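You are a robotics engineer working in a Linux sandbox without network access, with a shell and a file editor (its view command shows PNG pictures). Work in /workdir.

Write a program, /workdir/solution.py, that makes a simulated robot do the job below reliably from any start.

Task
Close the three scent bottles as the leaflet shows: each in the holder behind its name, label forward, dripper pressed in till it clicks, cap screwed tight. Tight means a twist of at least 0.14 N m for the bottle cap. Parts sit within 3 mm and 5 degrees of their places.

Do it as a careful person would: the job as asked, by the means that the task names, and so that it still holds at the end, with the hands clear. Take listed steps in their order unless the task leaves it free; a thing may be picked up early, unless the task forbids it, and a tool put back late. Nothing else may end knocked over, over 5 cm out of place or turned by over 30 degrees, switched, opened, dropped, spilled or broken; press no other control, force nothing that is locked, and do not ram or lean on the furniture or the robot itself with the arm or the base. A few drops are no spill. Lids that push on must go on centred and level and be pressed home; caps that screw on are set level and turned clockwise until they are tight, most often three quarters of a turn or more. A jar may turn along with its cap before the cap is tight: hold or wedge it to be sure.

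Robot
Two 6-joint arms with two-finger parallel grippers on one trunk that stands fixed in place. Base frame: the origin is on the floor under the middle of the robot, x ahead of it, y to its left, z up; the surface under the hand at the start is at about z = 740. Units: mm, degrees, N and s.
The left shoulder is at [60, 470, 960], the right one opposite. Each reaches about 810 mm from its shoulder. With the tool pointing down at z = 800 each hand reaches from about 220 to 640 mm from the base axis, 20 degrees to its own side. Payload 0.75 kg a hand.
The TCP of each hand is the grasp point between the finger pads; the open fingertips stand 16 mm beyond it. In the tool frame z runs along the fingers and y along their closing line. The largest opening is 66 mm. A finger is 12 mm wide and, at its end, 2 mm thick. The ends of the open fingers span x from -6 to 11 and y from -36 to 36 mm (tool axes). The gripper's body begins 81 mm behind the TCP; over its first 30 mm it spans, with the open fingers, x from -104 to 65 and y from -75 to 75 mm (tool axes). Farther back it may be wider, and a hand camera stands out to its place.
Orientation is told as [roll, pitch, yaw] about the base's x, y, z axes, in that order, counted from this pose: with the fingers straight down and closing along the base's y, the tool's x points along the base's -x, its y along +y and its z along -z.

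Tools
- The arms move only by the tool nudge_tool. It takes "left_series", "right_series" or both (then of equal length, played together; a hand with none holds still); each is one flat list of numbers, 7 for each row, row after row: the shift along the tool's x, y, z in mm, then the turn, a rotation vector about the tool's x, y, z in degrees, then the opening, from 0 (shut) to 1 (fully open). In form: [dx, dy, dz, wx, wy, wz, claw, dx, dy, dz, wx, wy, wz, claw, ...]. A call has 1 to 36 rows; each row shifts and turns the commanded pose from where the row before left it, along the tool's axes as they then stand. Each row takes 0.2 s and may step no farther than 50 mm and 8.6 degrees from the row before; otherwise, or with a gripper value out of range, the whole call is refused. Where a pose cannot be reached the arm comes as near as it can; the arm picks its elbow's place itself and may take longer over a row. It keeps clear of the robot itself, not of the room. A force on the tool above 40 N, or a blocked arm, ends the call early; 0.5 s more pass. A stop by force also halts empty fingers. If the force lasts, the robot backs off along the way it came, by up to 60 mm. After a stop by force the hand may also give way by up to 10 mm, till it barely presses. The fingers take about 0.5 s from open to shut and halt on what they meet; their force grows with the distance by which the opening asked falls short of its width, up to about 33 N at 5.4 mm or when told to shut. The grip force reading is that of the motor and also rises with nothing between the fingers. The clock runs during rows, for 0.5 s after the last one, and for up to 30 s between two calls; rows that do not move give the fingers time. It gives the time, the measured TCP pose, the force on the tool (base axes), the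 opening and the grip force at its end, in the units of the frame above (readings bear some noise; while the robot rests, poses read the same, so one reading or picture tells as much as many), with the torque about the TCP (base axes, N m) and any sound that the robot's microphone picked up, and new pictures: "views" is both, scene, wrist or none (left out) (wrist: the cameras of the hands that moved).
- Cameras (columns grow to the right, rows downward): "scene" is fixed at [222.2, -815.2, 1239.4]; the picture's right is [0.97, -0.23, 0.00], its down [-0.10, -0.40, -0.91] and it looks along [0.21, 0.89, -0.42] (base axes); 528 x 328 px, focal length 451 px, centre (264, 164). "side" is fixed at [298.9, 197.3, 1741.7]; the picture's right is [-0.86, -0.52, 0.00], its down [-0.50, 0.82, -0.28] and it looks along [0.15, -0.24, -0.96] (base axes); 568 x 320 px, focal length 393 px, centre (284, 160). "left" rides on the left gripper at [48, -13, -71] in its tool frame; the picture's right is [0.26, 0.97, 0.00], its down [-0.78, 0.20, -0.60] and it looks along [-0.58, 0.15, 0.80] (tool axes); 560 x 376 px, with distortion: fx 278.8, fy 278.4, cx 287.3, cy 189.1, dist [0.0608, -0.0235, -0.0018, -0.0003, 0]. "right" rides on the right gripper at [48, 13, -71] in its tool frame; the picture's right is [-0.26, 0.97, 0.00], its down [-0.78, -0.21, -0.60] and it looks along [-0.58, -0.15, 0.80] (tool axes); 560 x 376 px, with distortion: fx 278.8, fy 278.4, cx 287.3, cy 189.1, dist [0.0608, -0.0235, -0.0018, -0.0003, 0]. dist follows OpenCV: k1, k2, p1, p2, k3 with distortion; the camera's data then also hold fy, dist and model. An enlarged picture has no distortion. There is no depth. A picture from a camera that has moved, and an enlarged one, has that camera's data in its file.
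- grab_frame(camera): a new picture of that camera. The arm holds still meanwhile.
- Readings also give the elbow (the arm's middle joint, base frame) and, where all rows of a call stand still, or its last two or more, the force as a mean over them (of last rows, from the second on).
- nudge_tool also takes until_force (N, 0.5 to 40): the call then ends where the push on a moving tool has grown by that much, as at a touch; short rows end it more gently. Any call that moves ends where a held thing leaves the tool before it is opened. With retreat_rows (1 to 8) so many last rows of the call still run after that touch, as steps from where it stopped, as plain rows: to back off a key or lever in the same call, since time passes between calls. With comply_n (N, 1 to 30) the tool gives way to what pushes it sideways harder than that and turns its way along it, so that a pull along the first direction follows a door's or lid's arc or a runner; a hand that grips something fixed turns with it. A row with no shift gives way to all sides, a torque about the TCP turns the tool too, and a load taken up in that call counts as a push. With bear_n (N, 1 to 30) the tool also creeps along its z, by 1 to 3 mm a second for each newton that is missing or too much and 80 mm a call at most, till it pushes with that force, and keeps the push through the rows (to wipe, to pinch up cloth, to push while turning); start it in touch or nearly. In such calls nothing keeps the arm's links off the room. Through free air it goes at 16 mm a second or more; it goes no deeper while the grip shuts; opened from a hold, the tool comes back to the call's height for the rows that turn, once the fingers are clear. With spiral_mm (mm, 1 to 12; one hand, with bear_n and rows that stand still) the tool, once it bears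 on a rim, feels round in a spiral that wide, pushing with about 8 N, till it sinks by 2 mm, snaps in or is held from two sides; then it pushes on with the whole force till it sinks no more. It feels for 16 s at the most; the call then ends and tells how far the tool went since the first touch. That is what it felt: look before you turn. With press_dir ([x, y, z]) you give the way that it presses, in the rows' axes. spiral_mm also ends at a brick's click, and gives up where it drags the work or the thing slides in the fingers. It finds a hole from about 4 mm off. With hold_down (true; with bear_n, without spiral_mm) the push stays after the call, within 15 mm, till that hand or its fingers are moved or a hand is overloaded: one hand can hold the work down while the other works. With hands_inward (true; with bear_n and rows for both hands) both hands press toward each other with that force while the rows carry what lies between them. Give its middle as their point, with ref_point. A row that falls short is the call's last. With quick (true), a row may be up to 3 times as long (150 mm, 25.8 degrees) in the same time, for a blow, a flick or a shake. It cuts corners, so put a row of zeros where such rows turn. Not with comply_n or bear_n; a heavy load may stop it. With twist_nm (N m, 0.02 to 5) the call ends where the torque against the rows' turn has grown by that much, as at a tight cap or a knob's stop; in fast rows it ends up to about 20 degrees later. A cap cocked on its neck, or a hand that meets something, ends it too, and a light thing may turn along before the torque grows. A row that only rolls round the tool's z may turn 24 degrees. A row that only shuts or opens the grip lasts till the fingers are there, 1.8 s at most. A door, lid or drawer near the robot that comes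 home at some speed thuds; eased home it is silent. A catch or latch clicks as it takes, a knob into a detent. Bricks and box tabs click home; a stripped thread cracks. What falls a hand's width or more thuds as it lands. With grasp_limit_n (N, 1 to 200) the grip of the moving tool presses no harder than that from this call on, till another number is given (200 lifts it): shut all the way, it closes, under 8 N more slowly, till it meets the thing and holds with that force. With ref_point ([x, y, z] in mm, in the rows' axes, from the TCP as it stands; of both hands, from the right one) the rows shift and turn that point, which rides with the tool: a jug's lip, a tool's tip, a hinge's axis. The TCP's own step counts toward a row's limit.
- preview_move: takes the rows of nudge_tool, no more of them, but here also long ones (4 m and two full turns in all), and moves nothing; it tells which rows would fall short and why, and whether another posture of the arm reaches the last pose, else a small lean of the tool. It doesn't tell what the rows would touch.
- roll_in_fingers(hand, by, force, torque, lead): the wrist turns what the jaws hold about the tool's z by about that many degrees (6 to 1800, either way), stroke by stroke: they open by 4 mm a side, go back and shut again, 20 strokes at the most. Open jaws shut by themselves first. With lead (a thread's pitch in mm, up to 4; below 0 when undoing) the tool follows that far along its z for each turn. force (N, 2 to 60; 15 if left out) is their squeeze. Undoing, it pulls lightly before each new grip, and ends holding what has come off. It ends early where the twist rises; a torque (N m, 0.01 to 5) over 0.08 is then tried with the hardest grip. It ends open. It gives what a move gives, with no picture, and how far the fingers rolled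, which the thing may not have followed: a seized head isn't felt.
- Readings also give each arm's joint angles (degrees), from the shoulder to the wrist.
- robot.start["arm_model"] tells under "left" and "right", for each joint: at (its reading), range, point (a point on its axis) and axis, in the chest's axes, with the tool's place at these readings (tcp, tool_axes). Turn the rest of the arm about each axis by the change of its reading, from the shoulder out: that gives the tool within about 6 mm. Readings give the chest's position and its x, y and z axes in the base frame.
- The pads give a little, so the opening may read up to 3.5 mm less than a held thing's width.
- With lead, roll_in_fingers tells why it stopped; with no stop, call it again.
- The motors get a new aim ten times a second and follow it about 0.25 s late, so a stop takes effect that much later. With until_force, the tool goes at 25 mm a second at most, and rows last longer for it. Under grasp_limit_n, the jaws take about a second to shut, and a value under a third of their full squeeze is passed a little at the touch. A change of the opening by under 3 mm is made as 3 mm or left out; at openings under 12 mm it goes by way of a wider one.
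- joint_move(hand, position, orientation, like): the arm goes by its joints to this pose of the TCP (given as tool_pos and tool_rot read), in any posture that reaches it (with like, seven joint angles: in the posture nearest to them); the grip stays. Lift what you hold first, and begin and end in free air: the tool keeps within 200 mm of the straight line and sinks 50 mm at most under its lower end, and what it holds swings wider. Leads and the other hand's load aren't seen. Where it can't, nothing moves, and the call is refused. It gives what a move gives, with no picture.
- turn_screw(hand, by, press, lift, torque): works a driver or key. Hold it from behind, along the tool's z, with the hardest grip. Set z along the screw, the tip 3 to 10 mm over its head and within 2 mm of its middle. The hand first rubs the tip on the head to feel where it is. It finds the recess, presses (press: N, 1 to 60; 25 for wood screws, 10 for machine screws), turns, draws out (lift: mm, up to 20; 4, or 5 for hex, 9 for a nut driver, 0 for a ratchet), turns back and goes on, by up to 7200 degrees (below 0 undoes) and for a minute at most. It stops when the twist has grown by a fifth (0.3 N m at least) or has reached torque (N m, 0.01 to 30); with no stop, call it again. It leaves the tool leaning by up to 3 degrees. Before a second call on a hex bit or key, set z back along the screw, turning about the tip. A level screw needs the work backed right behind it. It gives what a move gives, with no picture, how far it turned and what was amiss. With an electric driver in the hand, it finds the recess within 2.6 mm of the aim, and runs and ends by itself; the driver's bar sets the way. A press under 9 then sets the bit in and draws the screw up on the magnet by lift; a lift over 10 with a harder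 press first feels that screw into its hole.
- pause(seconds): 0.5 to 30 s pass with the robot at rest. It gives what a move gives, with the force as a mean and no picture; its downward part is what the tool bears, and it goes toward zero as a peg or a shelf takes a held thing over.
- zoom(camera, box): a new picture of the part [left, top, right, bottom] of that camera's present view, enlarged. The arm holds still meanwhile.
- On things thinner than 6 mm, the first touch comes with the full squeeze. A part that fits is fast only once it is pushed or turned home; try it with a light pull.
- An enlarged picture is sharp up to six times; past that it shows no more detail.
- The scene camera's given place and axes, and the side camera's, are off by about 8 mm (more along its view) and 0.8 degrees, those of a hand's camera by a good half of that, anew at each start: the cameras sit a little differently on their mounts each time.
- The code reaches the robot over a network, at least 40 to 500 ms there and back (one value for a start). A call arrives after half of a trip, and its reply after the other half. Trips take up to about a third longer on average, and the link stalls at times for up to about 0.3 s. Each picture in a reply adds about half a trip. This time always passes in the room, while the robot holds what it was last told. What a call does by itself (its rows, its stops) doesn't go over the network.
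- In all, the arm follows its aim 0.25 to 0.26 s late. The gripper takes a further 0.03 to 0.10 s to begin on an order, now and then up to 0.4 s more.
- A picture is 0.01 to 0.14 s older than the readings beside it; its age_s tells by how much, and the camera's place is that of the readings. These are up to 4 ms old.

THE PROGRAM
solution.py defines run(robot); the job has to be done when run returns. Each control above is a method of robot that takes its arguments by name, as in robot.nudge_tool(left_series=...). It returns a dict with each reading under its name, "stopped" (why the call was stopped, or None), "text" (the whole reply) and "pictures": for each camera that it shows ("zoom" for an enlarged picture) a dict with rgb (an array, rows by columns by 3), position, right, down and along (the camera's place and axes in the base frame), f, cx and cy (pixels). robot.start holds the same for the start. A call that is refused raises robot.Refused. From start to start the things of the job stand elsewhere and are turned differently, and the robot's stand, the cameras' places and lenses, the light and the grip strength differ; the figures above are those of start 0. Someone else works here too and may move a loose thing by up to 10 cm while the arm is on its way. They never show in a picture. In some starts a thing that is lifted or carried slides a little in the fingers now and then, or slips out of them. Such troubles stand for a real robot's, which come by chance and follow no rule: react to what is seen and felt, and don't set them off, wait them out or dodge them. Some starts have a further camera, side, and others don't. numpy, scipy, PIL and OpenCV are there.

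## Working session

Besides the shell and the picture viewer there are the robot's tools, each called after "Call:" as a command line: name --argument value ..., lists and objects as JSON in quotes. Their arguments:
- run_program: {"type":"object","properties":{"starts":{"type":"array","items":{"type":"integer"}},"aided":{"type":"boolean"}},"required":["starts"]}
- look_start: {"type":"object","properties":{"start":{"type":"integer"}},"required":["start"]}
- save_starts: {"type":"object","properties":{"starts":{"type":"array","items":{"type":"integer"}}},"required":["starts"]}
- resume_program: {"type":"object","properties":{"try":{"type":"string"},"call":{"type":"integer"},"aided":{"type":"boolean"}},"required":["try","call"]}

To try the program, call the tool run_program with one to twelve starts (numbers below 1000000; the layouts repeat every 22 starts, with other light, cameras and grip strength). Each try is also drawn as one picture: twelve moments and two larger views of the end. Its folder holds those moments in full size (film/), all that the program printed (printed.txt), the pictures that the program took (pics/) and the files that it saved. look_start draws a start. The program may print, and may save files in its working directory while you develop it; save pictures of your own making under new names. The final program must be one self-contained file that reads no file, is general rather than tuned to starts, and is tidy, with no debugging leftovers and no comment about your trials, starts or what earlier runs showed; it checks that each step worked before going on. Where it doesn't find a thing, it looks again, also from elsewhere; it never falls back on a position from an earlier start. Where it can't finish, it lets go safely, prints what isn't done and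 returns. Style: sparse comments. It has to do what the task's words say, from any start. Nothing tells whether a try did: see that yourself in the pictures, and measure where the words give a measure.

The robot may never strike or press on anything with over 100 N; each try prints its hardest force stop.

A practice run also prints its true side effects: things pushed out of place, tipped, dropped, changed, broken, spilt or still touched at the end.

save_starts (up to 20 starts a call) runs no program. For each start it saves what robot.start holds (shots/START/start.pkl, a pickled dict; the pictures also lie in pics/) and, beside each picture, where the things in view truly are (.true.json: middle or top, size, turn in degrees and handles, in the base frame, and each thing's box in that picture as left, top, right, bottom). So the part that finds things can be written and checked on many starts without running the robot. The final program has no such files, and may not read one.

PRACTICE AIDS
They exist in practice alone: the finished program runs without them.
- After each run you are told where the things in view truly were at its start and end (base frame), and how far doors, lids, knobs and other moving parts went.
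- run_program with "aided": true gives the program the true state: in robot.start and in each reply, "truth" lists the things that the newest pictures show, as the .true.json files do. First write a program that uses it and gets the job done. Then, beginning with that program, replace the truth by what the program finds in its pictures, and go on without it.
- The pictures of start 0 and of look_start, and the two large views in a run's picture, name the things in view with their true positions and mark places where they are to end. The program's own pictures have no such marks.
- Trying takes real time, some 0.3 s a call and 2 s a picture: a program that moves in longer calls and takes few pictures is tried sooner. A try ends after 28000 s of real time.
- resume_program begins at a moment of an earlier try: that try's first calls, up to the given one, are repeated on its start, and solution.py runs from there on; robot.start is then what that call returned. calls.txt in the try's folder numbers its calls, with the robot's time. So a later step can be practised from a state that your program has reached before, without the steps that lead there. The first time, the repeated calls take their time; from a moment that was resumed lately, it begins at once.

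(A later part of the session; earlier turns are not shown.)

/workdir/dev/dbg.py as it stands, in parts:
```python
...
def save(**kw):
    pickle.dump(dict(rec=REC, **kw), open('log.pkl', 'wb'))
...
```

Call:
run_program --starts '[1000,1001,1002,1003,1004,1005,1006,1007,1008,1009]'

```text
start 1000: the program ran to its end; ended at 1631 s after 1149 calls; force stops 0; side effects: none; picture: runs/033_start1000/film.png
truly, at the start (base frame, mm): spearmint scent bottle middle [417.0, 75.0, 788.0], turned -85.0 degrees; eucalyptus scent bottle middle [526.0, 157.0, 788.0], turned 11.0 degrees; rosemary scent bottle middle [345.0, 24.0, 788.0], turned -66.0 degrees; dripper middle [438.0, -47.0, 752.0], turned 89.0 degrees; bottle cap middle [452.0, -256.0, 755.0], turned 58.0 degrees; dripper middle [357.0, -63.0, 752.0], turned 103.0 degrees; bottle cap middle [548.0, -239.0, 755.0], turned 78.0 degrees; dripper middle [404.0, -124.0, 752.0], turned 106.0 degrees; bottle cap middle [616.0, -193.0, 755.0], turned 105.0 degrees; foot cup middle [448.0, -410.0, 752.0], turned -86.0 degrees; square tube middle [618.0, -330.0, 790.0], turned -87.0 degrees; pattern screen middle [543.0, -395.0, 750.0], turned -96.0 degrees; notched rail middle [423.0, 355.0, 750.0], turned -90.0 degrees; notched rail middle [475.0, 355.0, 750.0], turned -90.0 degrees
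truly, at the end (base frame, mm): spearmint scent bottle middle [538.0, 42.0, 796.0], turned -91.0 degrees; eucalyptus scent bottle middle [538.0, -30.0, 796.0], turned -89.0 degrees; rosemary scent bottle middle [538.0, -102.0, 796.0], turned -91.0 degrees; dripper middle [538.0, -30.0, 844.0], turned 151.0 degrees; bottle cap middle [538.0, 42.0, 845.0], turned 154.0 degrees; dripper middle [538.0, 42.0, 844.0], turned 157.0 degrees; bottle cap middle [538.0, -30.0, 844.0], turned 144.0 degrees; dripper middle [538.0, -102.0, 844.0], turned 149.0 degrees; bottle cap middle [538.0, -102.0, 844.0], turned 146.0 degrees; notched rail middle [423.0, 355.0, 750.0], turned -90.0 degrees; foot cup middle [448.0, -410.0, 752.0], turned -86.0 degrees; light slat middle [448.0, 478.0, 749.0], turned 0.0 degrees; notched rail middle [475.0, 355.0, 750.0], turned -90.0 degrees; light slat middle [448.0, 526.0, 749.0], turned 0.0 degrees; dark slat middle [448.0, 574.0, 749.0], turned 0.0 degrees; pattern screen middle [543.0, -395.0, 750.0], turned -96.0 degrees
All three bottles are in the holder and closed.

start 1001: the program ran to its end; ended at 1671 s after 1070 calls; force stops 0; side effects: none; picture: runs/033_start1001/film.png
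truly, at the start (base frame, mm): spearmint scent bottle middle [513.0, 164.0, 788.0], turned -94.0 degrees; eucalyptus scent bottle middle [587.0, 150.0, 788.0], turned -94.0 degrees; rosemary scent bottle middle [385.0, 65.0, 788.0], turned -116.0 degrees; dripper middle [402.0, -7.0, 752.0], turned 109.0 degrees; bottle cap middle [496.0, -208.0, 755.0], turned 104.0 degrees; dripper middle [411.0, -137.0, 752.0], turned 73.0 degrees; bottle cap middle [632.0, -138.0, 755.0], turned 65.0 degrees; dripper middle [427.0, -232.0, 752.0], turned -58.0 degrees; bottle cap middle [547.0, -271.0, 755.0], turned 12.0 degrees; foot cup middle [448.0, -410.0, 752.0], turned -86.0 degrees; square tube middle [618.0, -330.0, 790.0], turned -87.0 degrees; pattern screen middle [543.0, -395.0, 750.0], turned -96.0 degrees; notched rail middle [423.0, 355.0, 750.0], turned -90.0 degrees
truly, at the end (base frame, mm): spearmint scent bottle middle [538.0, 42.0, 796.0], turned -91.0 degrees; eucalyptus scent bottle middle [538.0, -30.0, 796.0], turned -91.0 degrees; rosemary scent bottle middle [538.0, -102.0, 796.0], turned -91.0 degrees; dripper middle [538.0, 42.0, 844.0], turned 174.0 degrees; bottle cap middle [538.0, -102.0, 845.0], turned 19.0 degrees; dripper middle [538.0, -30.0, 844.0], turned 28.0 degrees; bottle cap middle [538.0, 42.0, 844.0], turned 40.0 degrees; dripper middle [538.0, -102.0, 844.0], turned -14.0 degrees; bottle cap middle [538.0, -30.0, 844.0], turned 91.0 degrees; foot cup middle [448.0, -410.0, 752.0], turned -86.0 degrees; notched rail middle [423.0, 355.0, 750.0], turned -90.0 degrees; light slat middle [448.0, 478.0, 749.0], turned 0.0 degrees; light slat middle [448.0, 526.0, 749.0], turned 0.0 degrees; notched rail middle [475.0, 355.0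, 750.0], turned -90.0 degrees; dark slat middle [448.0, 574.0, 749.0], turned 0.0 degrees; pattern screen middle [543.0, -395.0, 750.0], turned -96.0 degrees
All three bottles are in the holder and closed.

start 1002: the program ran to its end; ended at 1813 s after 1281 calls; force stops 0; side effects: none; picture: runs/033_start1002/film.png
truly, at the start (base frame, mm): spearmint scent bottle middle [421.0, 64.0, 788.0], turned -174.0 degrees; eucalyptus scent bottle middle [597.0, 207.0, 788.0], turned 153.0 degrees; rosemary scent bottle middle [406.0, 182.0, 788.0], turned 78.0 degrees; dripper middle [455.0, -75.0, 752.0], turned 80.0 degrees; bottle cap middle [599.0, -140.0, 755.0], turned 68.0 degrees; dripper middle [341.0, -97.0, 752.0], turned 160.0 degrees; bottle cap middle [535.0, -197.0, 755.0], turned -107.0 degrees; dripper middle [423.0, -222.0, 752.0], turned -28.0 degrees; bottle cap middle [645.0, -210.0, 755.0], turned 100.0 degrees; notched rail middle [423.0, 355.0, 750.0], turned -90.0 degrees; notched rail middle [475.0, 355.0, 750.0], turned -90.0 degrees; foot cup middle [448.0, -410.0, 752.0], turned -86.0 degrees; square tube middle [618.0, -330.0, 790.0], turned -87.0 degrees; pattern screen middle [543.0, -395.0, 750.0], turned -96.0 degrees
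truly, at the end (base frame, mm): spearmint scent bottle middle [538.0, 42.0, 796.0], turned -91.0 degrees; eucalyptus scent bottle middle [538.0, -30.0, 796.0], turned -91.0 degrees; rosemary scent bottle middle [538.0, -102.0, 796.0], turned -91.0 degrees; dripper middle [538.0, -30.0, 844.0], turned 143.0 degrees; bottle cap middle [538.0, 42.0, 844.0], turned 81.0 degrees; dripper middle [538.0, 42.0, 844.0], turned -156.0 degrees; bottle cap middle [538.0, -102.0, 845.0], turned -144.0 degrees; dripper middle [538.0, -102.0, 844.0], turned -113.0 degrees; bottle cap middle [538.0, -30.0, 844.0], turned 170.0 degrees; foot cup middle [448.0, -410.0, 752.0], turned -86.0 degrees; notched rail middle [423.0, 355.0, 750.0], turned -90.0 degrees; light slat middle [448.0, 478.0, 749.0], turned 0.0 degrees; light slat middle [448.0, 526.0, 749.0], turned 0.0 degrees; notched rail middle [475.0, 355.0, 750.0], turned -90.0 degrees; dark slat middle [448.0, 574.0, 749.0], turned 0.0 degrees; pattern screen middle [543.0, -395.0, 750.0], turned -96.0 degrees
Looking again: a cap has shifted in the fingers
All three bottles are in the holder and closed.

start 1003: the program ran to its end; ended at 1488 s after 1169 calls; force stops 0; side effects: none; picture: runs/033_start1003/film.png
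truly, at the start (base frame, mm): spearmint scent bottle middle [522.0, 78.0, 788.0], turned -87.0 degrees; eucalyptus scent bottle middle [589.0, 100.0, 788.0], turned 42.0 degrees; rosemary scent bottle middle [395.0, 8.0, 788.0], turned -92.0 degrees; dripper middle [418.0, -102.0, 752.0], turned -151.0 degrees; bottle cap middle [381.0, -222.0, 755.0], turned -78.0 degrees; dripper middle [446.0, -181.0, 752.0], turned -146.0 degrees; bottle cap middle [523.0, -325.0, 755.0], turned 97.0 degrees; dripper middle [345.0, -275.0, 752.0], turned 116.0 degrees; bottle cap middle [622.0, -287.0, 755.0], turned 76.0 degrees; foot cup middle [448.0, -510.0, 752.0], turned -86.0 degrees; square tube middle [618.0, -430.0, 790.0], turned -87.0 degrees; notched rail middle [423.0, 255.0, 750.0], turned -90.0 degrees; pattern screen middle [543.0, -495.0, 750.0], turned -96.0 degrees; notched rail middle [475.0, 255.0, 750.0], turned -90.0 degrees
truly, at the end (base frame, mm): spearmint scent bottle middle [538.0, -58.0, 796.0], turned -91.0 degrees; eucalyptus scent bottle middle [538.0, -130.0, 796.0], turned -91.0 degrees; rosemary scent bottle middle [538.0, -202.0, 796.0], turned -91.0 degrees; dripper middle [538.0, -58.0, 844.0], turned -107.0 degrees; bottle cap middle [538.0, -58.0, 844.0], turned -4.0 degrees; dripper middle [538.0, -130.0, 844.0], turned -141.0 degrees; bottle cap middle [538.0, -130.0, 844.0], turned 91.0 degrees; dripper middle [538.0, -202.0, 844.0], turned 19.0 degrees; bottle cap middle [538.0, -202.0, 844.0], turned 119.0 degrees; light slat middle [448.0, 426.0, 749.0], turned 0.0 degrees; light slat middle [448.0, 378.0, 749.0], turned 0.0 degrees; dark slat middle [448.0, 474.0, 749.0], turned 0.0 degrees; foot cup middle [448.0, -510.0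, 752.0], turned -86.0 degrees; notched rail middle [423.0, 255.0, 750.0], turned -90.0 degrees; notched rail middle [475.0, 255.0, 750.0], turned -90.0 degrees; pattern screen middle [543.0, -495.0, 750.0], turned -96.0 degrees
All three bottles are in the holder and closed.

start 1004: the program ran to its end; ended at 1728 s after 1258 calls; force stops 0; side effects: none; picture: runs/033_start1004/film.png
truly, at the start (base frame, mm): spearmint scent bottle middle [510.0, 149.0, 788.0], turned 166.0 degrees; eucalyptus scent bottle middle [581.0, 189.0, 788.0], turned -124.0 degrees; rosemary scent bottle middle [424.0, 82.0, 788.0], turned -97.0 degrees; dripper middle [429.0, -25.0, 752.0], turned 62.0 degrees; bottle cap middle [402.0, -235.0, 755.0], turned 86.0 degrees; dripper middle [384.0, -108.0, 752.0], turned -141.0 degrees; bottle cap middle [529.0, -247.0, 755.0], turned -113.0 degrees; dripper middle [342.0, -70.0, 752.0], turned 89.0 degrees; bottle cap middle [610.0, -157.0, 755.0], turned 78.0 degrees; notched rail middle [423.0, 355.0, 750.0], turned -90.0 degrees; notched rail middle [475.0, 355.0, 750.0], turned -90.0 degrees; foot cup middle [448.0, -410.0, 752.0], turned -86.0 degrees; square tube middle [618.0, -330.0, 790.0], turned -87.0 degrees; pattern screen middle [543.0, -395.0, 750.0], turned -96.0 degrees; light slat middle [448.0, 478.0, 749.0], turned 0.0 degrees
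truly, at the end (base frame, mm): spearmint scent bottle middle [538.0, 42.0, 796.0], turned -90.0 degrees; eucalyptus scent bottle middle [538.0, -30.0, 796.0], turned -90.0 degrees; rosemary scent bottle middle [538.0, -102.0, 796.0], turned -89.0 degrees; dripper middle [538.0, -30.0, 844.0], turned 123.0 degrees; bottle cap middle [538.0, -102.0, 844.0], turned 22.0 degrees; dripper middle [538.0, -102.0, 844.0], turned 121.0 degrees; bottle cap middle [538.0, -30.0, 844.0], turned -40.0 degrees; dripper middle [538.0, 42.0, 844.0], turned 152.0 degrees; bottle cap middle [538.0, 42.0, 844.0], turned 63.0 degrees; foot cup middle [448.0, -410.0, 752.0], turned -86.0 degrees; light slat middle [448.0, 478.0, 749.0], turned 0.0 degrees; notched rail middle [475.0, 355.0, 750.0], turned -90.0 degrees; light slat middle [448.0, 526.0, 749.0], turned 0.0 degrees; dark slat middle [448.0, 574.0, 749.0], turned 0.0 degrees; pattern screen middle [543.0, -395.0, 750.0], turned -96.0 degrees; guide lid middle [448.0, -640.0, 748.0], turned -95.0 degrees
Looking again: the right arm was stopped: stopped in row 7 (right hand): the held thing left the tool; the commanded pose is now the measured one
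All three bottles are in the holder and closed.

start 1005: the program ran to its end; ended at 1612 s after 1193 calls; force stops 0; side effects: none; picture: runs/033_start1005/film.png
truly, at the start (base frame, mm): spearmint scent bottle middle [433.0, 101.0, 788.0], turned 170.0 degrees; eucalyptus scent bottle middle [612.0, 298.0, 788.0], turned -83.0 degrees; rosemary scent bottle middle [347.0, 150.0, 788.0], turned -22.0 degrees; dripper middle [408.0, 45.0, 752.0], turned 114.0 degrees; bottle cap middle [380.0, -7.0, 755.0], turned 84.0 degrees; dripper middle [347.0, 48.0, 752.0], turned 116.0 degrees; bottle cap middle [476.0, -100.0, 755.0], turned 101.0 degrees; dripper middle [522.0, -151.0, 752.0], turned 61.0 degrees; bottle cap middle [584.0, -100.0, 755.0], turned 24.0 degrees; foot cup middle [448.0, -310.0, 752.0], turned -86.0 degrees; notched rail middle [423.0, 455.0, 750.0], turned -90.0 degrees
truly, at the end (base frame, mm): spearmint scent bottle middle [538.0, 142.0, 796.0], turned -91.0 degrees; eucalyptus scent bottle middle [538.0, 70.0, 796.0], turned -90.0 degrees; rosemary scent bottle middle [538.0, -2.0, 796.0], turned -92.0 degrees; dripper middle [538.0, 142.0, 844.0], turned -175.0 degrees; bottle cap middle [538.0, 142.0, 844.0], turned 84.0 degrees; dripper middle [538.0, 70.0, 844.0], turned 161.0 degrees; bottle cap middle [538.0, 70.0, 845.0], turned 53.0 degrees; bottle cap middle [538.0, -2.0, 844.0], turned 52.0 degrees; notched rail middle [423.0, 455.0, 750.0], turned -90.0 degrees; notched rail middle [475.0, 455.0, 750.0], turned -90.0 degrees; guide lid middle [448.0, -540.0, 748.0], turned -95.0 degrees; foot cup middle [448.0, -310.0, 752.0], turned -86.0 degrees; light slat middle [448.0, 578.0,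 749.0], turned 0.0 degrees; light slat middle [448.0, 626.0, 749.0], turned 0.0 degrees; pattern screen middle [543.0, -295.0, 750.0], turned -96.0 degrees; dark slat middle [448.0, 674.0, 749.0], turned 0.0 degrees
All three bottles are in the holder and closed.

start 1006: the program ran to its end; ended at 1469 s after 1149 calls; force stops 0; side effects: none; picture: runs/033_start1006/film.png
truly, at the start (base frame, mm): spearmint scent bottle middle [564.0, 140.0, 788.0], turned -85.0 degrees; eucalyptus scent bottle middle [647.0, 159.0, 788.0], turned -87.0 degrees; rosemary scent bottle middle [427.0, 132.0, 788.0], turned -152.0 degrees; dripper middle [384.0, -13.0, 752.0], turned 106.0 degrees; bottle cap middle [438.0, -239.0, 755.0], turned 68.0 degrees; dripper middle [435.0, -106.0, 752.0], turned 67.0 degrees; bottle cap middle [519.0, -246.0, 755.0], turned 96.0 degrees; dripper middle [368.0, -175.0, 752.0], turned 114.0 degrees; bottle cap middle [608.0, -126.0, 755.0], turned 67.0 degrees; square tube middle [618.0, -330.0, 790.0], turned -87.0 degrees; foot cup middle [448.0, -410.0, 752.0], turned -86.0 degrees; pattern screen middle [543.0, -395.0, 750.0], turned -96.0 degrees; notched rail middle [423.0, 355.0, 750.0], turned -90.0 degrees; guide lid middle [448.0, -640.0, 748.0], turned -95.0 degrees; notched rail middle [475.0, 355.0, 750.0], turned -90.0 degrees; column mold leaflet middle [832.0, -530.0, 873.0], turned -90.0 degrees
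truly, at the end (base frame, mm): spearmint scent bottle middle [538.0, 42.0, 796.0], turned -91.0 degrees; eucalyptus scent bottle middle [538.0, -30.0, 796.0], turned -91.0 degrees; rosemary scent bottle middle [538.0, -102.0, 796.0], turned -90.0 degrees; dripper middle [538.0, 42.0, 844.0], turned 175.0 degrees; bottle cap middle [538.0, 42.0, 844.0], turned 172.0 degrees; dripper middle [538.0, -30.0, 844.0], turned 131.0 degrees; bottle cap middle [538.0, -30.0, 844.0], turned 175.0 degrees; dripper middle [538.0, -102.0, 844.0], turned 148.0 degrees; bottle cap middle [538.0, -102.0, 844.0], turned 83.0 degrees; foot cup middle [448.0, -410.0, 752.0], turned -86.0 degrees; light slat middle [448.0, 526.0, 749.0], turned 0.0 degrees; notched rail middle [475.0, 355.0, 750.0], turned -90.0 degrees; dark slat middle [448.0, 574.0, 749.0], turned 0.0 degrees; pattern screen middle [543.0, -395.0, 750.0], turned -96.0 degrees; guide lid middle [448.0, -640.0, 748.0], turned -95.0 degrees; square tube middle [618.0, -330.0, 790.0], turned -87.0 degrees
All three bottles are in the holder and closed.

start 1007: the program ran to its end; ended at 1412 s after 1081 calls; force stops 0; side effects: none; picture: runs/033_start1007/film.png
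truly, at the start (base frame, mm): spearmint scent bottle middle [410.0, 50.0, 788.0], turned -128.0 degrees; eucalyptus scent bottle middle [591.0, 123.0, 788.0], turned -157.0 degrees; rosemary scent bottle middle [338.0, 111.0, 788.0], turned -48.0 degrees; dripper middle [392.0, -42.0, 752.0], turned 64.0 degrees; bottle cap middle [436.0, -249.0, 755.0], turned 129.0 degrees; dripper middle [387.0, -132.0, 752.0], turned -160.0 degrees; bottle cap middle [535.0, -223.0, 755.0], turned 76.0 degrees; dripper middle [404.0, -86.0, 752.0], turned 65.0 degrees; bottle cap middle [635.0, -209.0, 755.0], turned 108.0 degrees; square tube middle [618.0, -330.0, 790.0], turned -87.0 degrees; foot cup middle [448.0, -410.0, 752.0], turned -86.0 degrees; pattern screen middle [543.0, -395.0, 750.0], turned -96.0 degrees; notched rail middle [423.0, 355.0, 750.0], turned -90.0 degrees; guide lid middle [448.0, -640.0, 748.0], turned -95.0 degrees; notched rail middle [475.0, 355.0, 750.0], turned -90.0 degrees; column mold leaflet middle [832.0, -530.0, 873.0], turned -90.0 degrees
truly, at the end (base frame, mm): spearmint scent bottle middle [538.0, 42.0, 796.0], turned -91.0 degrees; eucalyptus scent bottle middle [538.0, -30.0, 796.0], turned -91.0 degrees; rosemary scent bottle middle [538.0, -102.0, 796.0], turned -92.0 degrees; dripper middle [538.0, 42.0, 844.0], turned 119.0 degrees; bottle cap middle [538.0, -30.0, 845.0], turned 98.0 degrees; dripper middle [538.0, -102.0, 844.0], turned 118.0 degrees; bottle cap middle [538.0, -102.0, 845.0], turned 20.0 degrees; dripper middle [538.0, -30.0, 844.0], turned 24.0 degrees; bottle cap middle [538.0, 42.0, 844.0], turned 167.0 degrees; notched rail middle [423.0, 355.0, 750.0], turned -90.0 degrees; foot cup middle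 [448.0, -410.0, 752.0], turned -86.0 degrees; light slat middle [448.0, 478.0, 749.0], turned 0.0 degrees; notched rail middle [475.0, 355.0, 750.0], turned -90.0 degrees; pattern screen middle [543.0, -395.0, 750.0], turned -96.0 degrees; guide lid middle [448.0, -640.0, 748.0], turned -95.0 degrees; drip tray middle [588.0, 480.0, 748.0], turned -90.0 degrees
All three bottles are in the holder and closed.

start 1008: the program ran to its end; ended at 1472 s after 1173 calls; force stops 0; side effects: none; picture: runs/033_start1008/film.png
truly, at the start (base frame, mm): spearmint scent bottle middle [534.0, 164.0, 788.0], turned 63.0 degrees; eucalyptus scent bottle middle [612.0, 89.0, 788.0], turned -79.0 degrees; rosemary scent bottle middle [387.0, 45.0, 788.0], turned -95.0 degrees; dripper middle [416.0, -61.0, 752.0], turned 104.0 degrees; bottle cap middle [378.0, -130.0, 755.0], turned 119.0 degrees; dripper middle [547.0, -194.0, 752.0], turned 109.0 degrees; bottle cap middle [654.0, -110.0, 755.0], turned 23.0 degrees; dripper middle [440.0, -138.0, 752.0], turned -145.0 degrees; bottle cap middle [565.0, -250.0, 755.0], turned 122.0 degrees; foot cup middle [448.0, -410.0, 752.0], turned -86.0 degrees; notched rail middle [423.0, 355.0, 750.0], turned -90.0 degrees; square tube middle [618.0, -330.0, 790.0], turned -87.0 degrees; notched rail middle [475.0, 355.0, 750.0], turned -90.0 degrees; pattern screen middle [543.0, -395.0, 750.0], turned -96.0 degrees
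truly, at the end (base frame, mm): spearmint scent bottle middle [538.0, 42.0, 796.0], turned -91.0 degrees; eucalyptus scent bottle middle [538.0, -30.0, 796.0], turned -91.0 degrees; rosemary scent bottle middle [538.0, -102.0, 796.0], turned -91.0 degrees; dripper middle [538.0, 42.0, 844.0], turned 98.0 degrees; bottle cap middle [538.0, 42.0, 845.0], turned 157.0 degrees; dripper middle [538.0, -102.0, 844.0], turned 48.0 degrees; bottle cap middle [538.0, -30.0, 844.0], turned -37.0 degrees; dripper middle [538.0, -30.0, 844.0], turned -75.0 degrees; bottle cap middle [538.0, -102.0, 844.0], turned -158.0 degrees; foot cup middle [448.0, -410.0, 752.0], turned -86.0 degrees; notched rail middle [423.0, 355.0, 750.0], turned -90.0 degrees; light slat middle [448.0, 478.0, 749.0], turned 0.0 degrees; notched rail middle [475.0, 355.0, 750.0], turned -90.0 degrees; light slat middle [448.0, 526.0, 749.0], turned 0.0 degrees; dark slat middle [448.0, 574.0, 749.0], turned 0.0 degrees; pattern screen middle [543.0, -395.0, 750.0], turned -96.0 degrees
All three bottles are in the holder and closed.

start 1009: the program ran to its end; ended at 1658 s after 1307 calls; force stops 0; side effects: none; picture: runs/033_start1009/film.png
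truly, at the start (base frame, mm): spearmint scent bottle middle [531.0, 174.0, 788.0], turned 126.0 degrees; eucalyptus scent bottle middle [633.0, 115.0, 788.0], turned -67.0 degrees; rosemary scent bottle middle [383.0, 88.0, 788.0], turned 140.0 degrees; dripper middle [397.0, -32.0, 752.0], turned 60.0 degrees; bottle cap middle [371.0, -198.0, 755.0], turned 55.0 degrees; dripper middle [491.0, -175.0, 752.0], turned 58.0 degrees; bottle cap middle [622.0, -91.0, 755.0], turned 121.0 degrees; dripper middle [431.0, -244.0, 752.0], turned 68.0 degrees; bottle cap middle [559.0, -219.0, 755.0], turned -112.0 degrees; notched rail middle [423.0, 355.0, 750.0], turned -90.0 degrees; notched rail middle [475.0, 355.0, 750.0], turned -90.0 degrees; foot cup middle [448.0, -410.0, 752.0], turned -86.0 degrees; square tube middle [618.0, -330.0, 790.0], turned -87.0 degrees; pattern screen middle [543.0, -395.0, 750.0], turned -96.0 degrees
truly, at the end (base frame, mm): spearmint scent bottle middle [538.0, 42.0, 796.0], turned -91.0 degrees; eucalyptus scent bottle middle [538.0, -30.0, 796.0], turned -90.0 degrees; rosemary scent bottle middle [538.0, -102.0, 796.0], turned -92.0 degrees; dripper middle [538.0, 42.0, 844.0], turned 114.0 degrees; bottle cap middle [538.0, 42.0, 844.0], turned -19.0 degrees; dripper middle [538.0, -102.0, 844.0], turned -2.0 degrees; bottle cap middle [538.0, -30.0, 844.0], turned 125.0 degrees; dripper middle [538.0, -30.0, 844.0], turned 162.0 degrees; bottle cap middle [538.0, -102.0, 844.0], turned -83.0 degrees; notched rail middle [423.0, 355.0, 750.0], turned -90.0 degrees; foot cup middle [448.0, -410.0, 752.0], turned -86.0 degrees; light slat middle [448.0, 478.0, 749.0], turned 0.0 degrees; notched rail middle [475.0,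 355.0, 750.0], turned -90.0 degrees; light slat middle [448.0, 526.0, 749.0], turned 0.0 degrees; dark slat middle [448.0, 574.0, 749.0], turned 0.0 degrees; pattern screen middle [543.0, -395.0, 750.0], turned -96.0 degrees
All three bottles are in the holder and closed.
```

```bash
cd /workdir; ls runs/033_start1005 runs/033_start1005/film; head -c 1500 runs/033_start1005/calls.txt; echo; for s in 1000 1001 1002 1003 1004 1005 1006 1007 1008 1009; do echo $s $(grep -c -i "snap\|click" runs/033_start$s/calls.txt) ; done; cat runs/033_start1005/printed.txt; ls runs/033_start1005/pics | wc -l
```

```text
runs/033_start1005:
calls.txt
film
film.png
pics
printed.txt
solution.py

runs/033_start1005/film:
00_0s.png
01_44s.png
02_89s.png
03_153s.png
04_244s.png
05_384s.png
06_586s.png
07_725s.png
08_893s.png
09_1102s.png
10_1355s.png
11_1612s.png
1 2.2 s joint_move
2 5.7 s nudge_tool
3 6.6 s joint_move
4 9.0 s nudge_tool
5 10.2 s pause
6 10.3 s grab_frame
7 11.7 s pause
8 11.8 s zoom
9 14.2 s nudge_tool
10 15.4 s pause
11 15.5 s grab_frame
12 16.9 s pause
13 17.0 s zoom
14 20.4 s nudge_tool
15 21.5 s pause
16 21.7 s grab_frame
17 23.0 s pause
18 23.1 s zoom
19 27.1 s nudge_tool
20 28.3 s pause
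21 28.4 s grab_frame
22 29.8 s pause
23 29.9 s zoom
24 32.3 s nudge_tool
25 33.4 s pause
26 33.6 s grab_frame
27 34.9 s pause
28 35.1 s zoom
29 38.4 s nudge_tool
30 39.6 s pause
31 39.7 s grab_frame
32 41.0 s pause
33 41.2 s zoom
34 43.2 s nudge_tool
35 44.4 s pause
36 44.6 s grab_frame
37 45.9 s pause
38 46.0 s zoom
39 48.2 s nudge_tool
40 49.3 s pause
41 49.5 s grab_frame
42 50.8 s pause
43 51.0 s zoom
44 56.0 s nudge_tool
45 60.1 s nudge_tool
46 61.2 s pause
47 61.4 s grab_frame
48 62.7 s pause
49 62.8 s zoom
50 65.0 s nudge_tool
51 66.1 s pause
52 66.3 s grab_frame
53 67.6 s pause
54 67.8 s zoom
55 70.5 s nudge_tool
56 71.8 s pause
57 71.9 s grab_frame
58 73.2 s pause
59 73.4 s zoom
60 76.6 s nudge_tool
61 77.7 s pause
62 77.9 s grab_frame
63 79.2 s pause
64 79.3 s zoom
65 82.1 s nudge_tool
66 83.3 s pause
67 83.5 s grab_frame
68 84.8 s pause
69 84.9 s zoom
70 87.9 s nudge_tool
71 89.1 s pause
72 89.2 s grab_frame
73 90.5 s pause
74 90.7 s zoom
75 92.8 s nudge_tool
76 94.0 s pause
77 94.2 s grab_frame
78 95.5 s pause
79 95.6 s zoom
80 97.5 s nudge_tool
81 98.6 s pause
82 98.8 s grab_frame
83 100.1 s pause
84 100.2 s zoom
85 
1000 0
1001 0
1002 0
1003 0
1004 0
1005 0
1006 0
1007 0
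1008 0
1009 0
All three bottles are in the holder and closed.
334
```

View /workdir/runs/033_start1005/film.png

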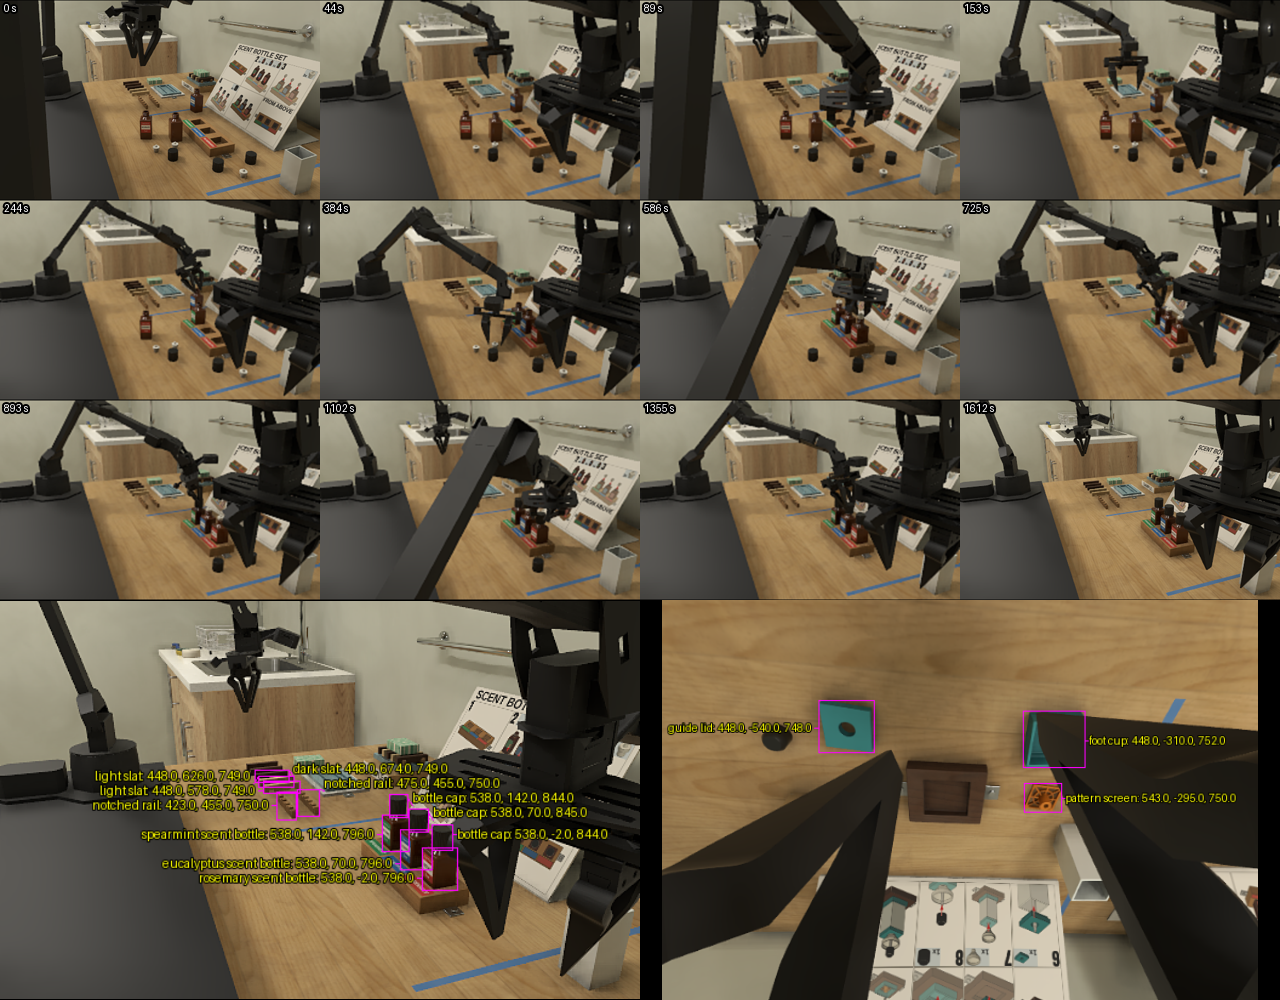

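```bash
cd /workdir; python3 - <<'E'
from PIL import Image
import glob,re
calls=[l.split() for l in open('runs/033_start1005/calls.txt')]
fs=sorted(glob.glob('runs/033_start1005/pics/*.png'))
print(len(fs), fs[:3], fs[-3:])
n=len(fs)
pick=[fs[int(n*s)] for s in (0.55,0.6,0.64,0.68,0.72,0.76)]
ims=[Image.open(f).convert('RGB').resize((420,282)) for f in pick]
m=Image.new('RGB',(1260,564))
for i,im in enumerate(ims): m.paste(im,((i%3)*420,(i//3)*282))
m.save('/tmp/m.png'); print(pick)
E
cat dev/slip.py dev/bonly.py dev/r1.py dev/res.py dev/dbg.py dev/lib.py; cat dev/n.sh
```

```text
167 ['runs/033_start1005/pics/000_left.png', 'runs/033_start1005/pics/000_right.png', 'runs/033_start1005/pics/000_scene.png'] ['runs/033_start1005/pics/974_zoom.png', 'runs/033_start1005/pics/986_zoom.png', 'runs/033_start1005/pics/994_zoom.png']
['runs/033_start1005/pics/282_zoom.png', 'runs/033_start1005/pics/352_zoom.png', 'runs/033_start1005/pics/417_zoom.png', 'runs/033_start1005/pics/468_zoom.png', 'runs/033_start1005/pics/535_zoom.png', 'runs/033_start1005/pics/562_zoom.png']
RNG=np.random.default_rng()
DROPS={'bottle':1,'dripper':1,'cap':1}
_follow=Arm.follow
_carry=Worker.carry
def follow_drop(self,poses,*a,**k):
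    if not getattr(self,'drop',False) or len(poses)<16 or not self.held: return _follow(self,poses,*a,**k)
    self.drop=False
    n=int(RNG.integers(2,len(poses)));claw=self.claw
    real=self.robot.nudge_tool
    path=[self.q]
    for pose in poses[:n+1]: path.append(self.solve(pose,path[-1]))
    cmds=[q+(self.command-self.q) for q in path[1:]]
    cut=max(len(cmds)-4,0)
    if cut: self.send(cmds[:cut])
    def tap(**kw):
        s=kw[self.side+'_series']
        for i in range(max(len(s)//7-2,0),len(s)//7): s[7*i+6]=min((self.opening+14)/66,1)
        return real(**kw)
    self.robot.__dict__['nudge_tool']=tap
    try: self.send(cmds[cut:])
    finally: del self.robot.__dict__['nudge_tool']
    note('DROPPED',self.held.kind,n,len(poses),(self.pose@self.grasp).p)
    self.send([],still=5);self.lost_aim=True
    return 'the held thing left the tool (practice)'
def carry_drop(self,arm,*a,**k):
    kind=arm.held.kind
    if DROPS[kind]>0 and RNG.random()<DROP_P: DROPS[kind]-=1;arm.drop=True
    return _carry(self,arm,*a,**k)
DROP_P=0.35
_hover=Worker.hover;FAULTS=[1]
def hover_fault(self,arm,goal,bottle=None):
    _hover(self,arm,goal,bottle)
    if FAULTS[0] and RNG.random()<0.1: FAULTS[0]=0;raise Trouble('practice fault')
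Worker.hover=hover_fault
Arm.follow=follow_drop;Worker.carry=carry_drop
DROPS={'bottle':2,'dripper':0,'cap':0};DROP_P=0.6;FAULTS[0]=0
_work=Worker.work
def work_b(self,kind):
    if kind=='bottle': _work(self,kind)
    elif kind=='dripper':
        if self.cell.relief is None: self.cell.survey()
        for p in self.cell.parts:
            if not p.home and not p.upright: print('left lying',p.kind,p.centre.round(),p.pose.lean)
        print('parts',len(self.cell.parts),'bottles home',sum(p.home for p in self.cell.parts))
Worker.work=work_b
report=lambda cell:None
STATE='/workdir/runs/029_start12/state1303.pkl'
def BODY(w):
    cell=w.cell
    ghost=Part('cap',standing(682,-281));views=[]
    cell.inspect(ghost,cell.others(),views);keep(views)
    w.work('cap')
    report(w.cell)
def run(robot):
    robot=Tap(robot);w=restore(robot,STATE)
    for a in w.cell.arms: a.__dict__.setdefault('clicked',False)
    try: BODY(w)
    except Exception: print(traceback.format_exc()[-900:])
    print('end',CLOCK);save(kept=KEPT)
import pickle, time, traceback
np.set_printoptions(precision=2, suppress=True, linewidth=220)
REC = []
CLOCK = [0.0, 0]
LOG=[]
def note(*a):
    import io;f=io.StringIO();_note(f,*a);open('notes.txt','a').write(f.getvalue())
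def _note(f,*a):
    print(f"[{CLOCK[0]:.0f}s #{CLOCK[1]}]", *[round(float(x), 2) if isinstance(x, (float, np.floating)) else x for x in a],file=f)
class Tap:
    def __init__(s, robot):
        s._r = robot; s.start = robot.start; s.Refused = robot.Refused; s.truth = robot.start.get('truth')
    def __getattr__(s, name):
        f = getattr(s._r, name)
        def call(**kw):
            try: r = f(**kw)
            except s.Refused as e: note('REFUSED', name, e); raise
            CLOCK[1] += 1
            if 'time_s' in r: CLOCK[0] = r['time_s']
            if r.get('truth'): s.truth = r['truth']
            REC.append((name, kw, {k: v for k, v in r.items() if k != 'pictures'}, {c: {k: v for k, v in p.items() if k != 'rgb'} for c, p in (r.get('pictures') or {}).items()}))
            known = ('time_s', 'left_', 'right_', 'chest', 'left joints', 'right joints', 'taken', 'stops so far')
            extra = [l for l in r['text'].split('\n') if not l.startswith(known)]
            if extra and name not in ('zoom', 'grab_frame'): note('TEXT', name, extra)
            return r
        return call
def save(**kw):
    pickle.dump(dict(rec=REC, **kw), open('log.pkl', 'wb'))
def dump(v, tag=''):
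    return dict(tag=tag, side=v.arm.side, q=v.q, opening=v.opening, R=v.pose.R, p=v.pose.p, screens=v.screens,
                pic=dict(rgb=v.rgb, f=v.focal[0], fy=v.focal[1], cx=v.centre[0], cy=v.centre[1], dist=v.dist))
def undump(d):
    v = View(d['pic'], Pose(d['R'], d['p']), screens=d['screens']); v.tag, v.side, v.q, v.opening = d['tag'], d['side'], d['q'], d['opening']
    return v
def things(robot, name):
    out = {}
    for p in robot.start['truth'] if isinstance(robot.start['truth'], list) else []:
        if name in p['name']: out[tuple(p['centre'])] = p
    return list(out.values())
class Pk(pickle.Pickler):
    def persistent_id(s, o):
        if isinstance(o, Tap): return ('robot',)
        if isinstance(o, type) and o.__name__ in globals() and globals()[o.__name__] is o and o.__module__ == Pose.__module__: return ('class', o.__name__)
        for n in ('CAP', 'DRIPPER'):
            if o is globals()[n]: return ('class', n)
    def reducer_override(s, o):
        if type(o).__name__ == 'View':
            return (object.__new__, (type(o),), {k: v for k, v in o.__dict__.items() if k != 'image'})
        return NotImplemented
def checkpoint(obj):
    Pk(open(f'state{CLOCK[1]}.pkl', 'wb')).dump((CLOCK, obj)); note('CHECKPOINT')
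def restore(robot, path):
    class Up(pickle.Unpickler):
        def persistent_load(s, i): return robot if i[0] == 'robot' else globals()[i[1]]
    clock, obj = Up(open(path, 'rb')).load(); CLOCK[:] = clock
    return obj
View.__getattr__ = lambda s, n: s.__dict__.setdefault('image', cv2.GaussianBlur(s.rgb.astype(np.float32), (0, 0), 0.7)) if n == 'image' else object.__getattribute__(s, n)
def overlay(v,bodies,k=1):
    im=cv2.resize(np.ascontiguousarray(v.rgb),None,fx=k,fy=k,interpolation=cv2.INTER_CUBIC)
    for b in bodies:
        f=outline_samples(v,b,v.covers(bodies))
        if f is None: continue
        for u in v.project(f[0]): cv2.circle(im,tuple(np.round(((u+.5)*k-.5)*8).astype(int)),5,(0,255,255),-1,cv2.LINE_AA,3)
    return im
def shot(views,bodies,tag=''):
    ims=[overlay(v,bodies) for v in views]; h=max(i.shape[0] for i in ims)
    cv2.imwrite(f'v{CLOCK[1]:04d}{tag}.jpg',np.hstack([np.pad(i,((0,h-i.shape[0]),(0,0),(0,0))) for i in ims])[...,::-1],[1,90])
def truth(robot,name):
    return [(t['centre'],t['yaw'],t['tilt']) for t in robot.truth or [] if name in t['name']]
def desc(P): return f'{P.p.round(2)} yaw {P.yaw:.2f} lean {P.R[:2,2].__mul__(57.3).round(2)}'
KEPT=[]
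def keep(S): KEPT.append([dump(s.view,'survey') for s in S])
TR=[]
def trace(x,f=None): TR.append(str(int(round(100*x))) if f is None else f'{x[0]:.1f},{x[1]:.1f},{-x[2]:.1f}/{f:.0f}')
def traced():
    t=' '.join(TR);TR.clear();return t
import sys,pickle,time
sys.path.insert(0,'/workdir/dev')
exec(open('/workdir/dev/core.py').read()); exec(open('/workdir/dev/dbg.py').read())
from mont import mont
def show(ims,cols,scale=1,out='/tmp/m.png'): cv2.imwrite(out,mont([i[...,::-1] for i in ims],cols,scale))
class Stub: pass
def load(s,run='017'):
    L=pickle.load(open(f'/workdir/runs/{run}_start{s}/log.pkl','rb'))
    c=restore(Stub(),f'/workdir/runs/{run}_start{s}/state81.pkl')
    c.holder.shape=holder_shape(c.order);vs=[undump(d) for d in L['views']]
    for v in vs: v.arm=c.arms[v.side=='right']
    import os
    if os.path.exists(f'/workdir/runs/{run}_start{s}/recal.pkl'):
        E,R,p=pickle.load(open(f'/workdir/runs/{run}_start{s}/recal.pkl','rb'));c.holder.pose=Pose(R,p)
        for a,e in zip(c.arms,E): a.set_error(e)
        for v in vs:
            t=v.arm.forward(v.q);v.pose=t@v.arm.camera;v.screens=[t(x) for x in finger_parts(v.opening)]
    T={(t['name'],tuple(np.round(np.array(t['centre'])/8))):t for t in L['truth']}
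    return c,vs,L,list(T.values())
#!/bin/bash
grep -v CHECKPOINT /workdir/runs/$1/notes.txt | awk -F'[#\\]]' -v a=$2 -v b=$3 '$2>=a && $2<=b' | cut -c1-${4:-230}
```

View /tmp/m.png

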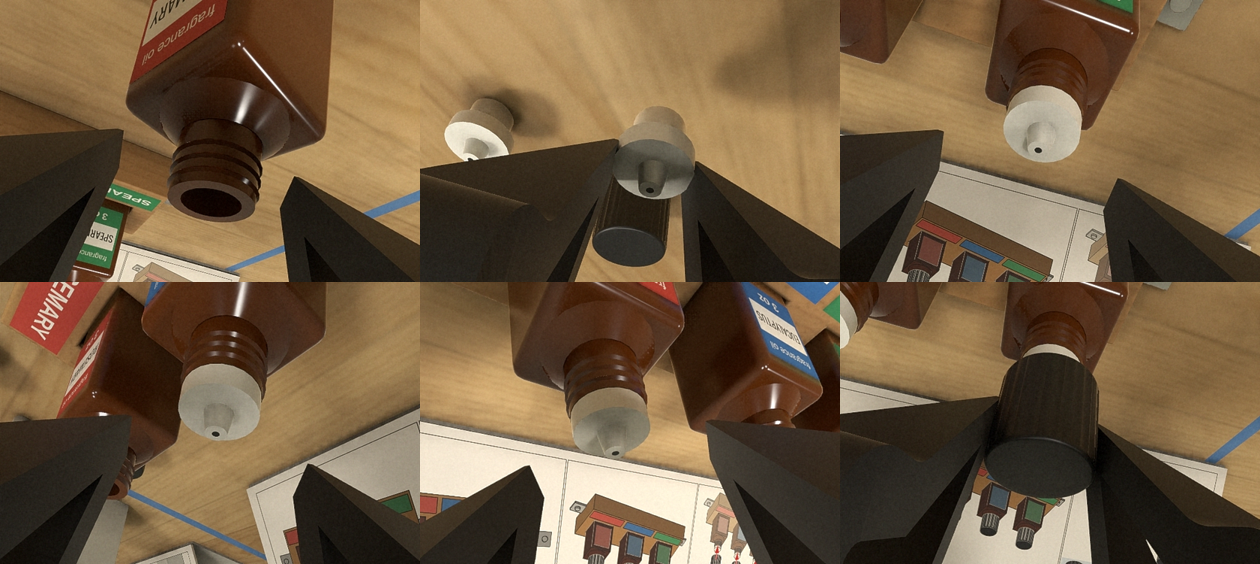

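```bash
cd /workdir; for s in 58 60 61 65 45 56 64; do echo "== $s"; grep -n "DROPPED\|TROUBLE\|CHECKPOINT" runs/032_start$s/notes.txt | cut -c1-130 | head -24 | awk '{printf "%s | ", $0} END{print ""}' | sed 's/[0-9]*:\[[0-9]*s //g; s/CHECKPOINT/C/g' | cut -c1-900; done; cat dev/mc1.py | head -40
```

```text
== 58
#84] C | #163] C | #214] C | #243] DROPPED bottle 7 36 [552.32 172.04 794.  ] | #244] TROUBLE Trouble('the left arm was stopped: the held thing left the tool (practice)') | #249] C | #346] C | #871] TROUBLE Trouble('a bottle would not go in') | #878] DROPPED bottle 37 44 [630.4  107.28 819.04] | #887] C | #949] TROUBLE Trouble('no bottle was found within reach') | #951] C | #1010] TROUBLE Trouble('no bottle was found within reach') | #1012] C | #1071] TROUBLE Trouble('no bottle was found within reach') | #1073] C | #1132] TROUBLE Trouble('no bottle was found within reach') | #1134] C | #1193] TROUBLE Trouble('no bottle was found within reach') | #1195] C | #1254] TROUBLE Trouble('no bottle was found within reach') | 
== 60
#84] C | #173] C | #228] C | #302] C | #326] DROPPED bottle 3 40 [655.91 141.98 797.32] | #327] TROUBLE Trouble('the left arm was stopped: the held thing left the tool (practice)') | #332] C | #393] TROUBLE Trouble('no bottle was found within reach') | #395] C | #454] TROUBLE Trouble('no bottle was found within reach') | #456] C | #515] TROUBLE Trouble('no bottle was found within reach') | #517] C | #576] TROUBLE Trouble('no bottle was found within reach') | #578] C | #637] TROUBLE Trouble('no bottle was found within reach') | #639] C | #698] TROUBLE Trouble('no bottle was found within reach') | #700] C | #759] TROUBLE Trouble('no bottle was found within reach') | 
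== 61
#84] C | #136] DROPPED bottle 6 33 [338.55  85.39 795.24] | #137] TROUBLE Trouble('the right arm was stopped: the held thing left the tool (practice)') | #142] C | #262] C | #325] C | #349] DROPPED bottle 34 35 [539.39 -42.32 818.69] | #350] TROUBLE Trouble('the left arm was stopped: the held thing left the tool (practice)') | #355] C | #415] TROUBLE Trouble('no bottle was found within reach') | #417] C | #476] TROUBLE Trouble('no bottle was found within reach') | #478] C | #537] TROUBLE Trouble('no bottle was found within reach') | #539] C | #598] TROUBLE Trouble('no bottle was found within reach') | #600] C | #659] TROUBLE Trouble('no bottle was found within reach') | #661] C | #720] TROUBLE Trouble('no bottle was found within reach') | 
== 65
#84] C | #165] C | #189] DROPPED bottle 38 53 [526.08  21.03 853.4 ] | #190] TROUBLE Trouble('the left arm was stopped: the held thing left the tool (practice)') | #195] C | #317] C | #317] TROUBLE Trouble('no bottle was found within reach') | #319] C | #380] TROUBLE Trouble('no bottle was found within reach') | #382] C | #441] TROUBLE Trouble('no bottle was found within reach') | #443] C | #502] TROUBLE Trouble('no bottle was found within reach') | #504] C | #563] TROUBLE Trouble('no bottle was found within reach') | #565] C | #624] TROUBLE Trouble('no bottle was found within reach') | #626] C | #685] TROUBLE Trouble('no bottle was found within reach') | 
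== 45
#84] C | #135] DROPPED bottle 16 21 [ 540.44 -194.14  808.62] | #136] TROUBLE Trouble('the right arm was stopped: the held thing left the tool (practice)') | #141] C | #223] DROPPED bottle 4 18 [539.92  56.69 795.28] | #224] TROUBLE Trouble('the left arm was stopped: the held thing left the tool (practice)') | #229] C | #349] C | #459] C | #522] C | #559] C | #631] C | #631] TROUBLE Trouble('no bottle was found within reach') | #633] C | #696] TROUBLE Trouble('no bottle was found within reach') | #698] C | #757] TROUBLE Trouble('no bottle was found within reach') | #759] C | #818] TROUBLE Trouble('no bottle was found within reach') | #820] C | #879] TROUBLE Trouble('no bottle was found within reach') | #881] C | #940] TROUBLE Trouble('no bottle was found within reach') | 
== 56
#84] C | #146] C | #170] DROPPED bottle 24 25 [546.68  34.79 814.31] | #171] TROUBLE Trouble('the left arm was stopped: the held thing left the tool (practice)') | #176] C | #257] C | #281] DROPPED bottle 15 20 [538.05 -99.15 799.61] | #282] TROUBLE Trouble('the right arm was stopped: the held thing left the tool (practice)') | #287] C | #364] C | #427] C | #427] TROUBLE Trouble('no bottle was found within reach') | #429] C | #476] TROUBLE Trouble('no bottle was found within reach') | #478] C | #521] TROUBLE Trouble('no bottle was found within reach') | #523] C | #566] TROUBLE Trouble('no bottle was found within reach') | #568] C | #611] TROUBLE Trouble('no bottle was found within reach') | #613] C | #656] TROUBLE Trouble('no bottle was found within reach') | 
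== 64
#84] C | #169] C | #193] DROPPED bottle 22 30 [ 533.58 -129.85  796.2 ] | #194] TROUBLE Trouble('the right arm was stopped: the held thing left the tool (practice)') | #199] C | #275] C | #299] DROPPED bottle 6 19 [450.02 -15.05 796.23] | #300] TROUBLE Trouble('the right arm was stopped: the held thing left the tool (practice)') | #305] C | #399] C | #501] C | #559] C | #559] TROUBLE Trouble('no bottle was found within reach') | #561] C | #608] TROUBLE Trouble('no bottle was found within reach') | #610] C | #653] TROUBLE Trouble('no bottle was found within reach') | #655] C | #698] TROUBLE Trouble('no bottle was found within reach') | #700] C | #743] TROUBLE Trouble('no bottle was found within reach') | #745] C | #788] TROUBLE Trouble('no bottle was found within reach') | 
exec(open('/workdir/dev/lib.py').read())
note=lambda *a:None
rng=np.random.default_rng(0)
G=PINCHES['bottle']
V={'std':G,'54':G._replace(opening=54),'60':G._replace(opening=54,height=60),'16':G._replace(opening=54,height=16),'neck':Grip(90,0,36,20.5,vec(3.5,0,8),ALL_TILTS)}
for st in ('025_start115/state521','025_start110/state82','025_start113/state82','023_start99/state82'):
    import glob
    f=f'/workdir/runs/{st}.pkl'
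    fs=sorted(glob.glob(f.rsplit('/',1)[0]+'/state*.pkl'),key=lambda s:int(s.split('state')[-1][:-4]))
    if st.endswith('82'): f=fs[1]
    cell=restore(Stub(),f).cell
    if cell.relief is None:
        L=pickle.load(open(f.rsplit('/',1)[0]+'/log.pkl','rb'));cell.relief=Relief([Sighting(undump(d),cell.holder) for d in L['kept'][0]],cell.others())
        cell.relief.heights[cell.relief.heights<839]=TABLE
    loose=[p for p in cell.parts if p.kind=='bottle' and not p.home][:1]
    ob=Obstacles(cell.relief,cell.others(*loose));res=[]
    while len(res)<150:
        pl=vec(rng.uniform(340,660),cell.holder.pose.p[1]+rng.uniform(-220,220),0);P=resting('bottle',pl,rng.uniform(0,360),90)
        pts=P(box((-16,0,16),(-16,0,16),(4,20,37,54,70)))
        i,j=np.moveaxis(ob.cells(pts),-1,0)
        if (ob.ceilings[i,j,0]>TABLE+5).any(): continue
        row=[]
        for n,g in V.items():
            c=grasp_costs(cell.arms,ob,P,g)
            a=c[:,:,[0,1,2,3,-1,-2,-3]];b=c[:,:,33:40]
            if n=='neck': a=a[:,g.tilts<=10];b=b[:,g.tilts>=-10]
            row.append(min(a.min(),b.min())<np.inf)
        res.append(row+[pl[0]])
    res=np.array(res);near=res[:,-1]<575;r=res[:,:-1]>0
    print(st,'near',near.sum(),'each',r[near].mean(0),'cum',np.maximum.accumulate(r[near],1).mean(0),'std+neck',(r[near,0]|r[near,4]).mean(),'far cum',np.maximum.accumulate(r[~near],1).mean(0))
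```

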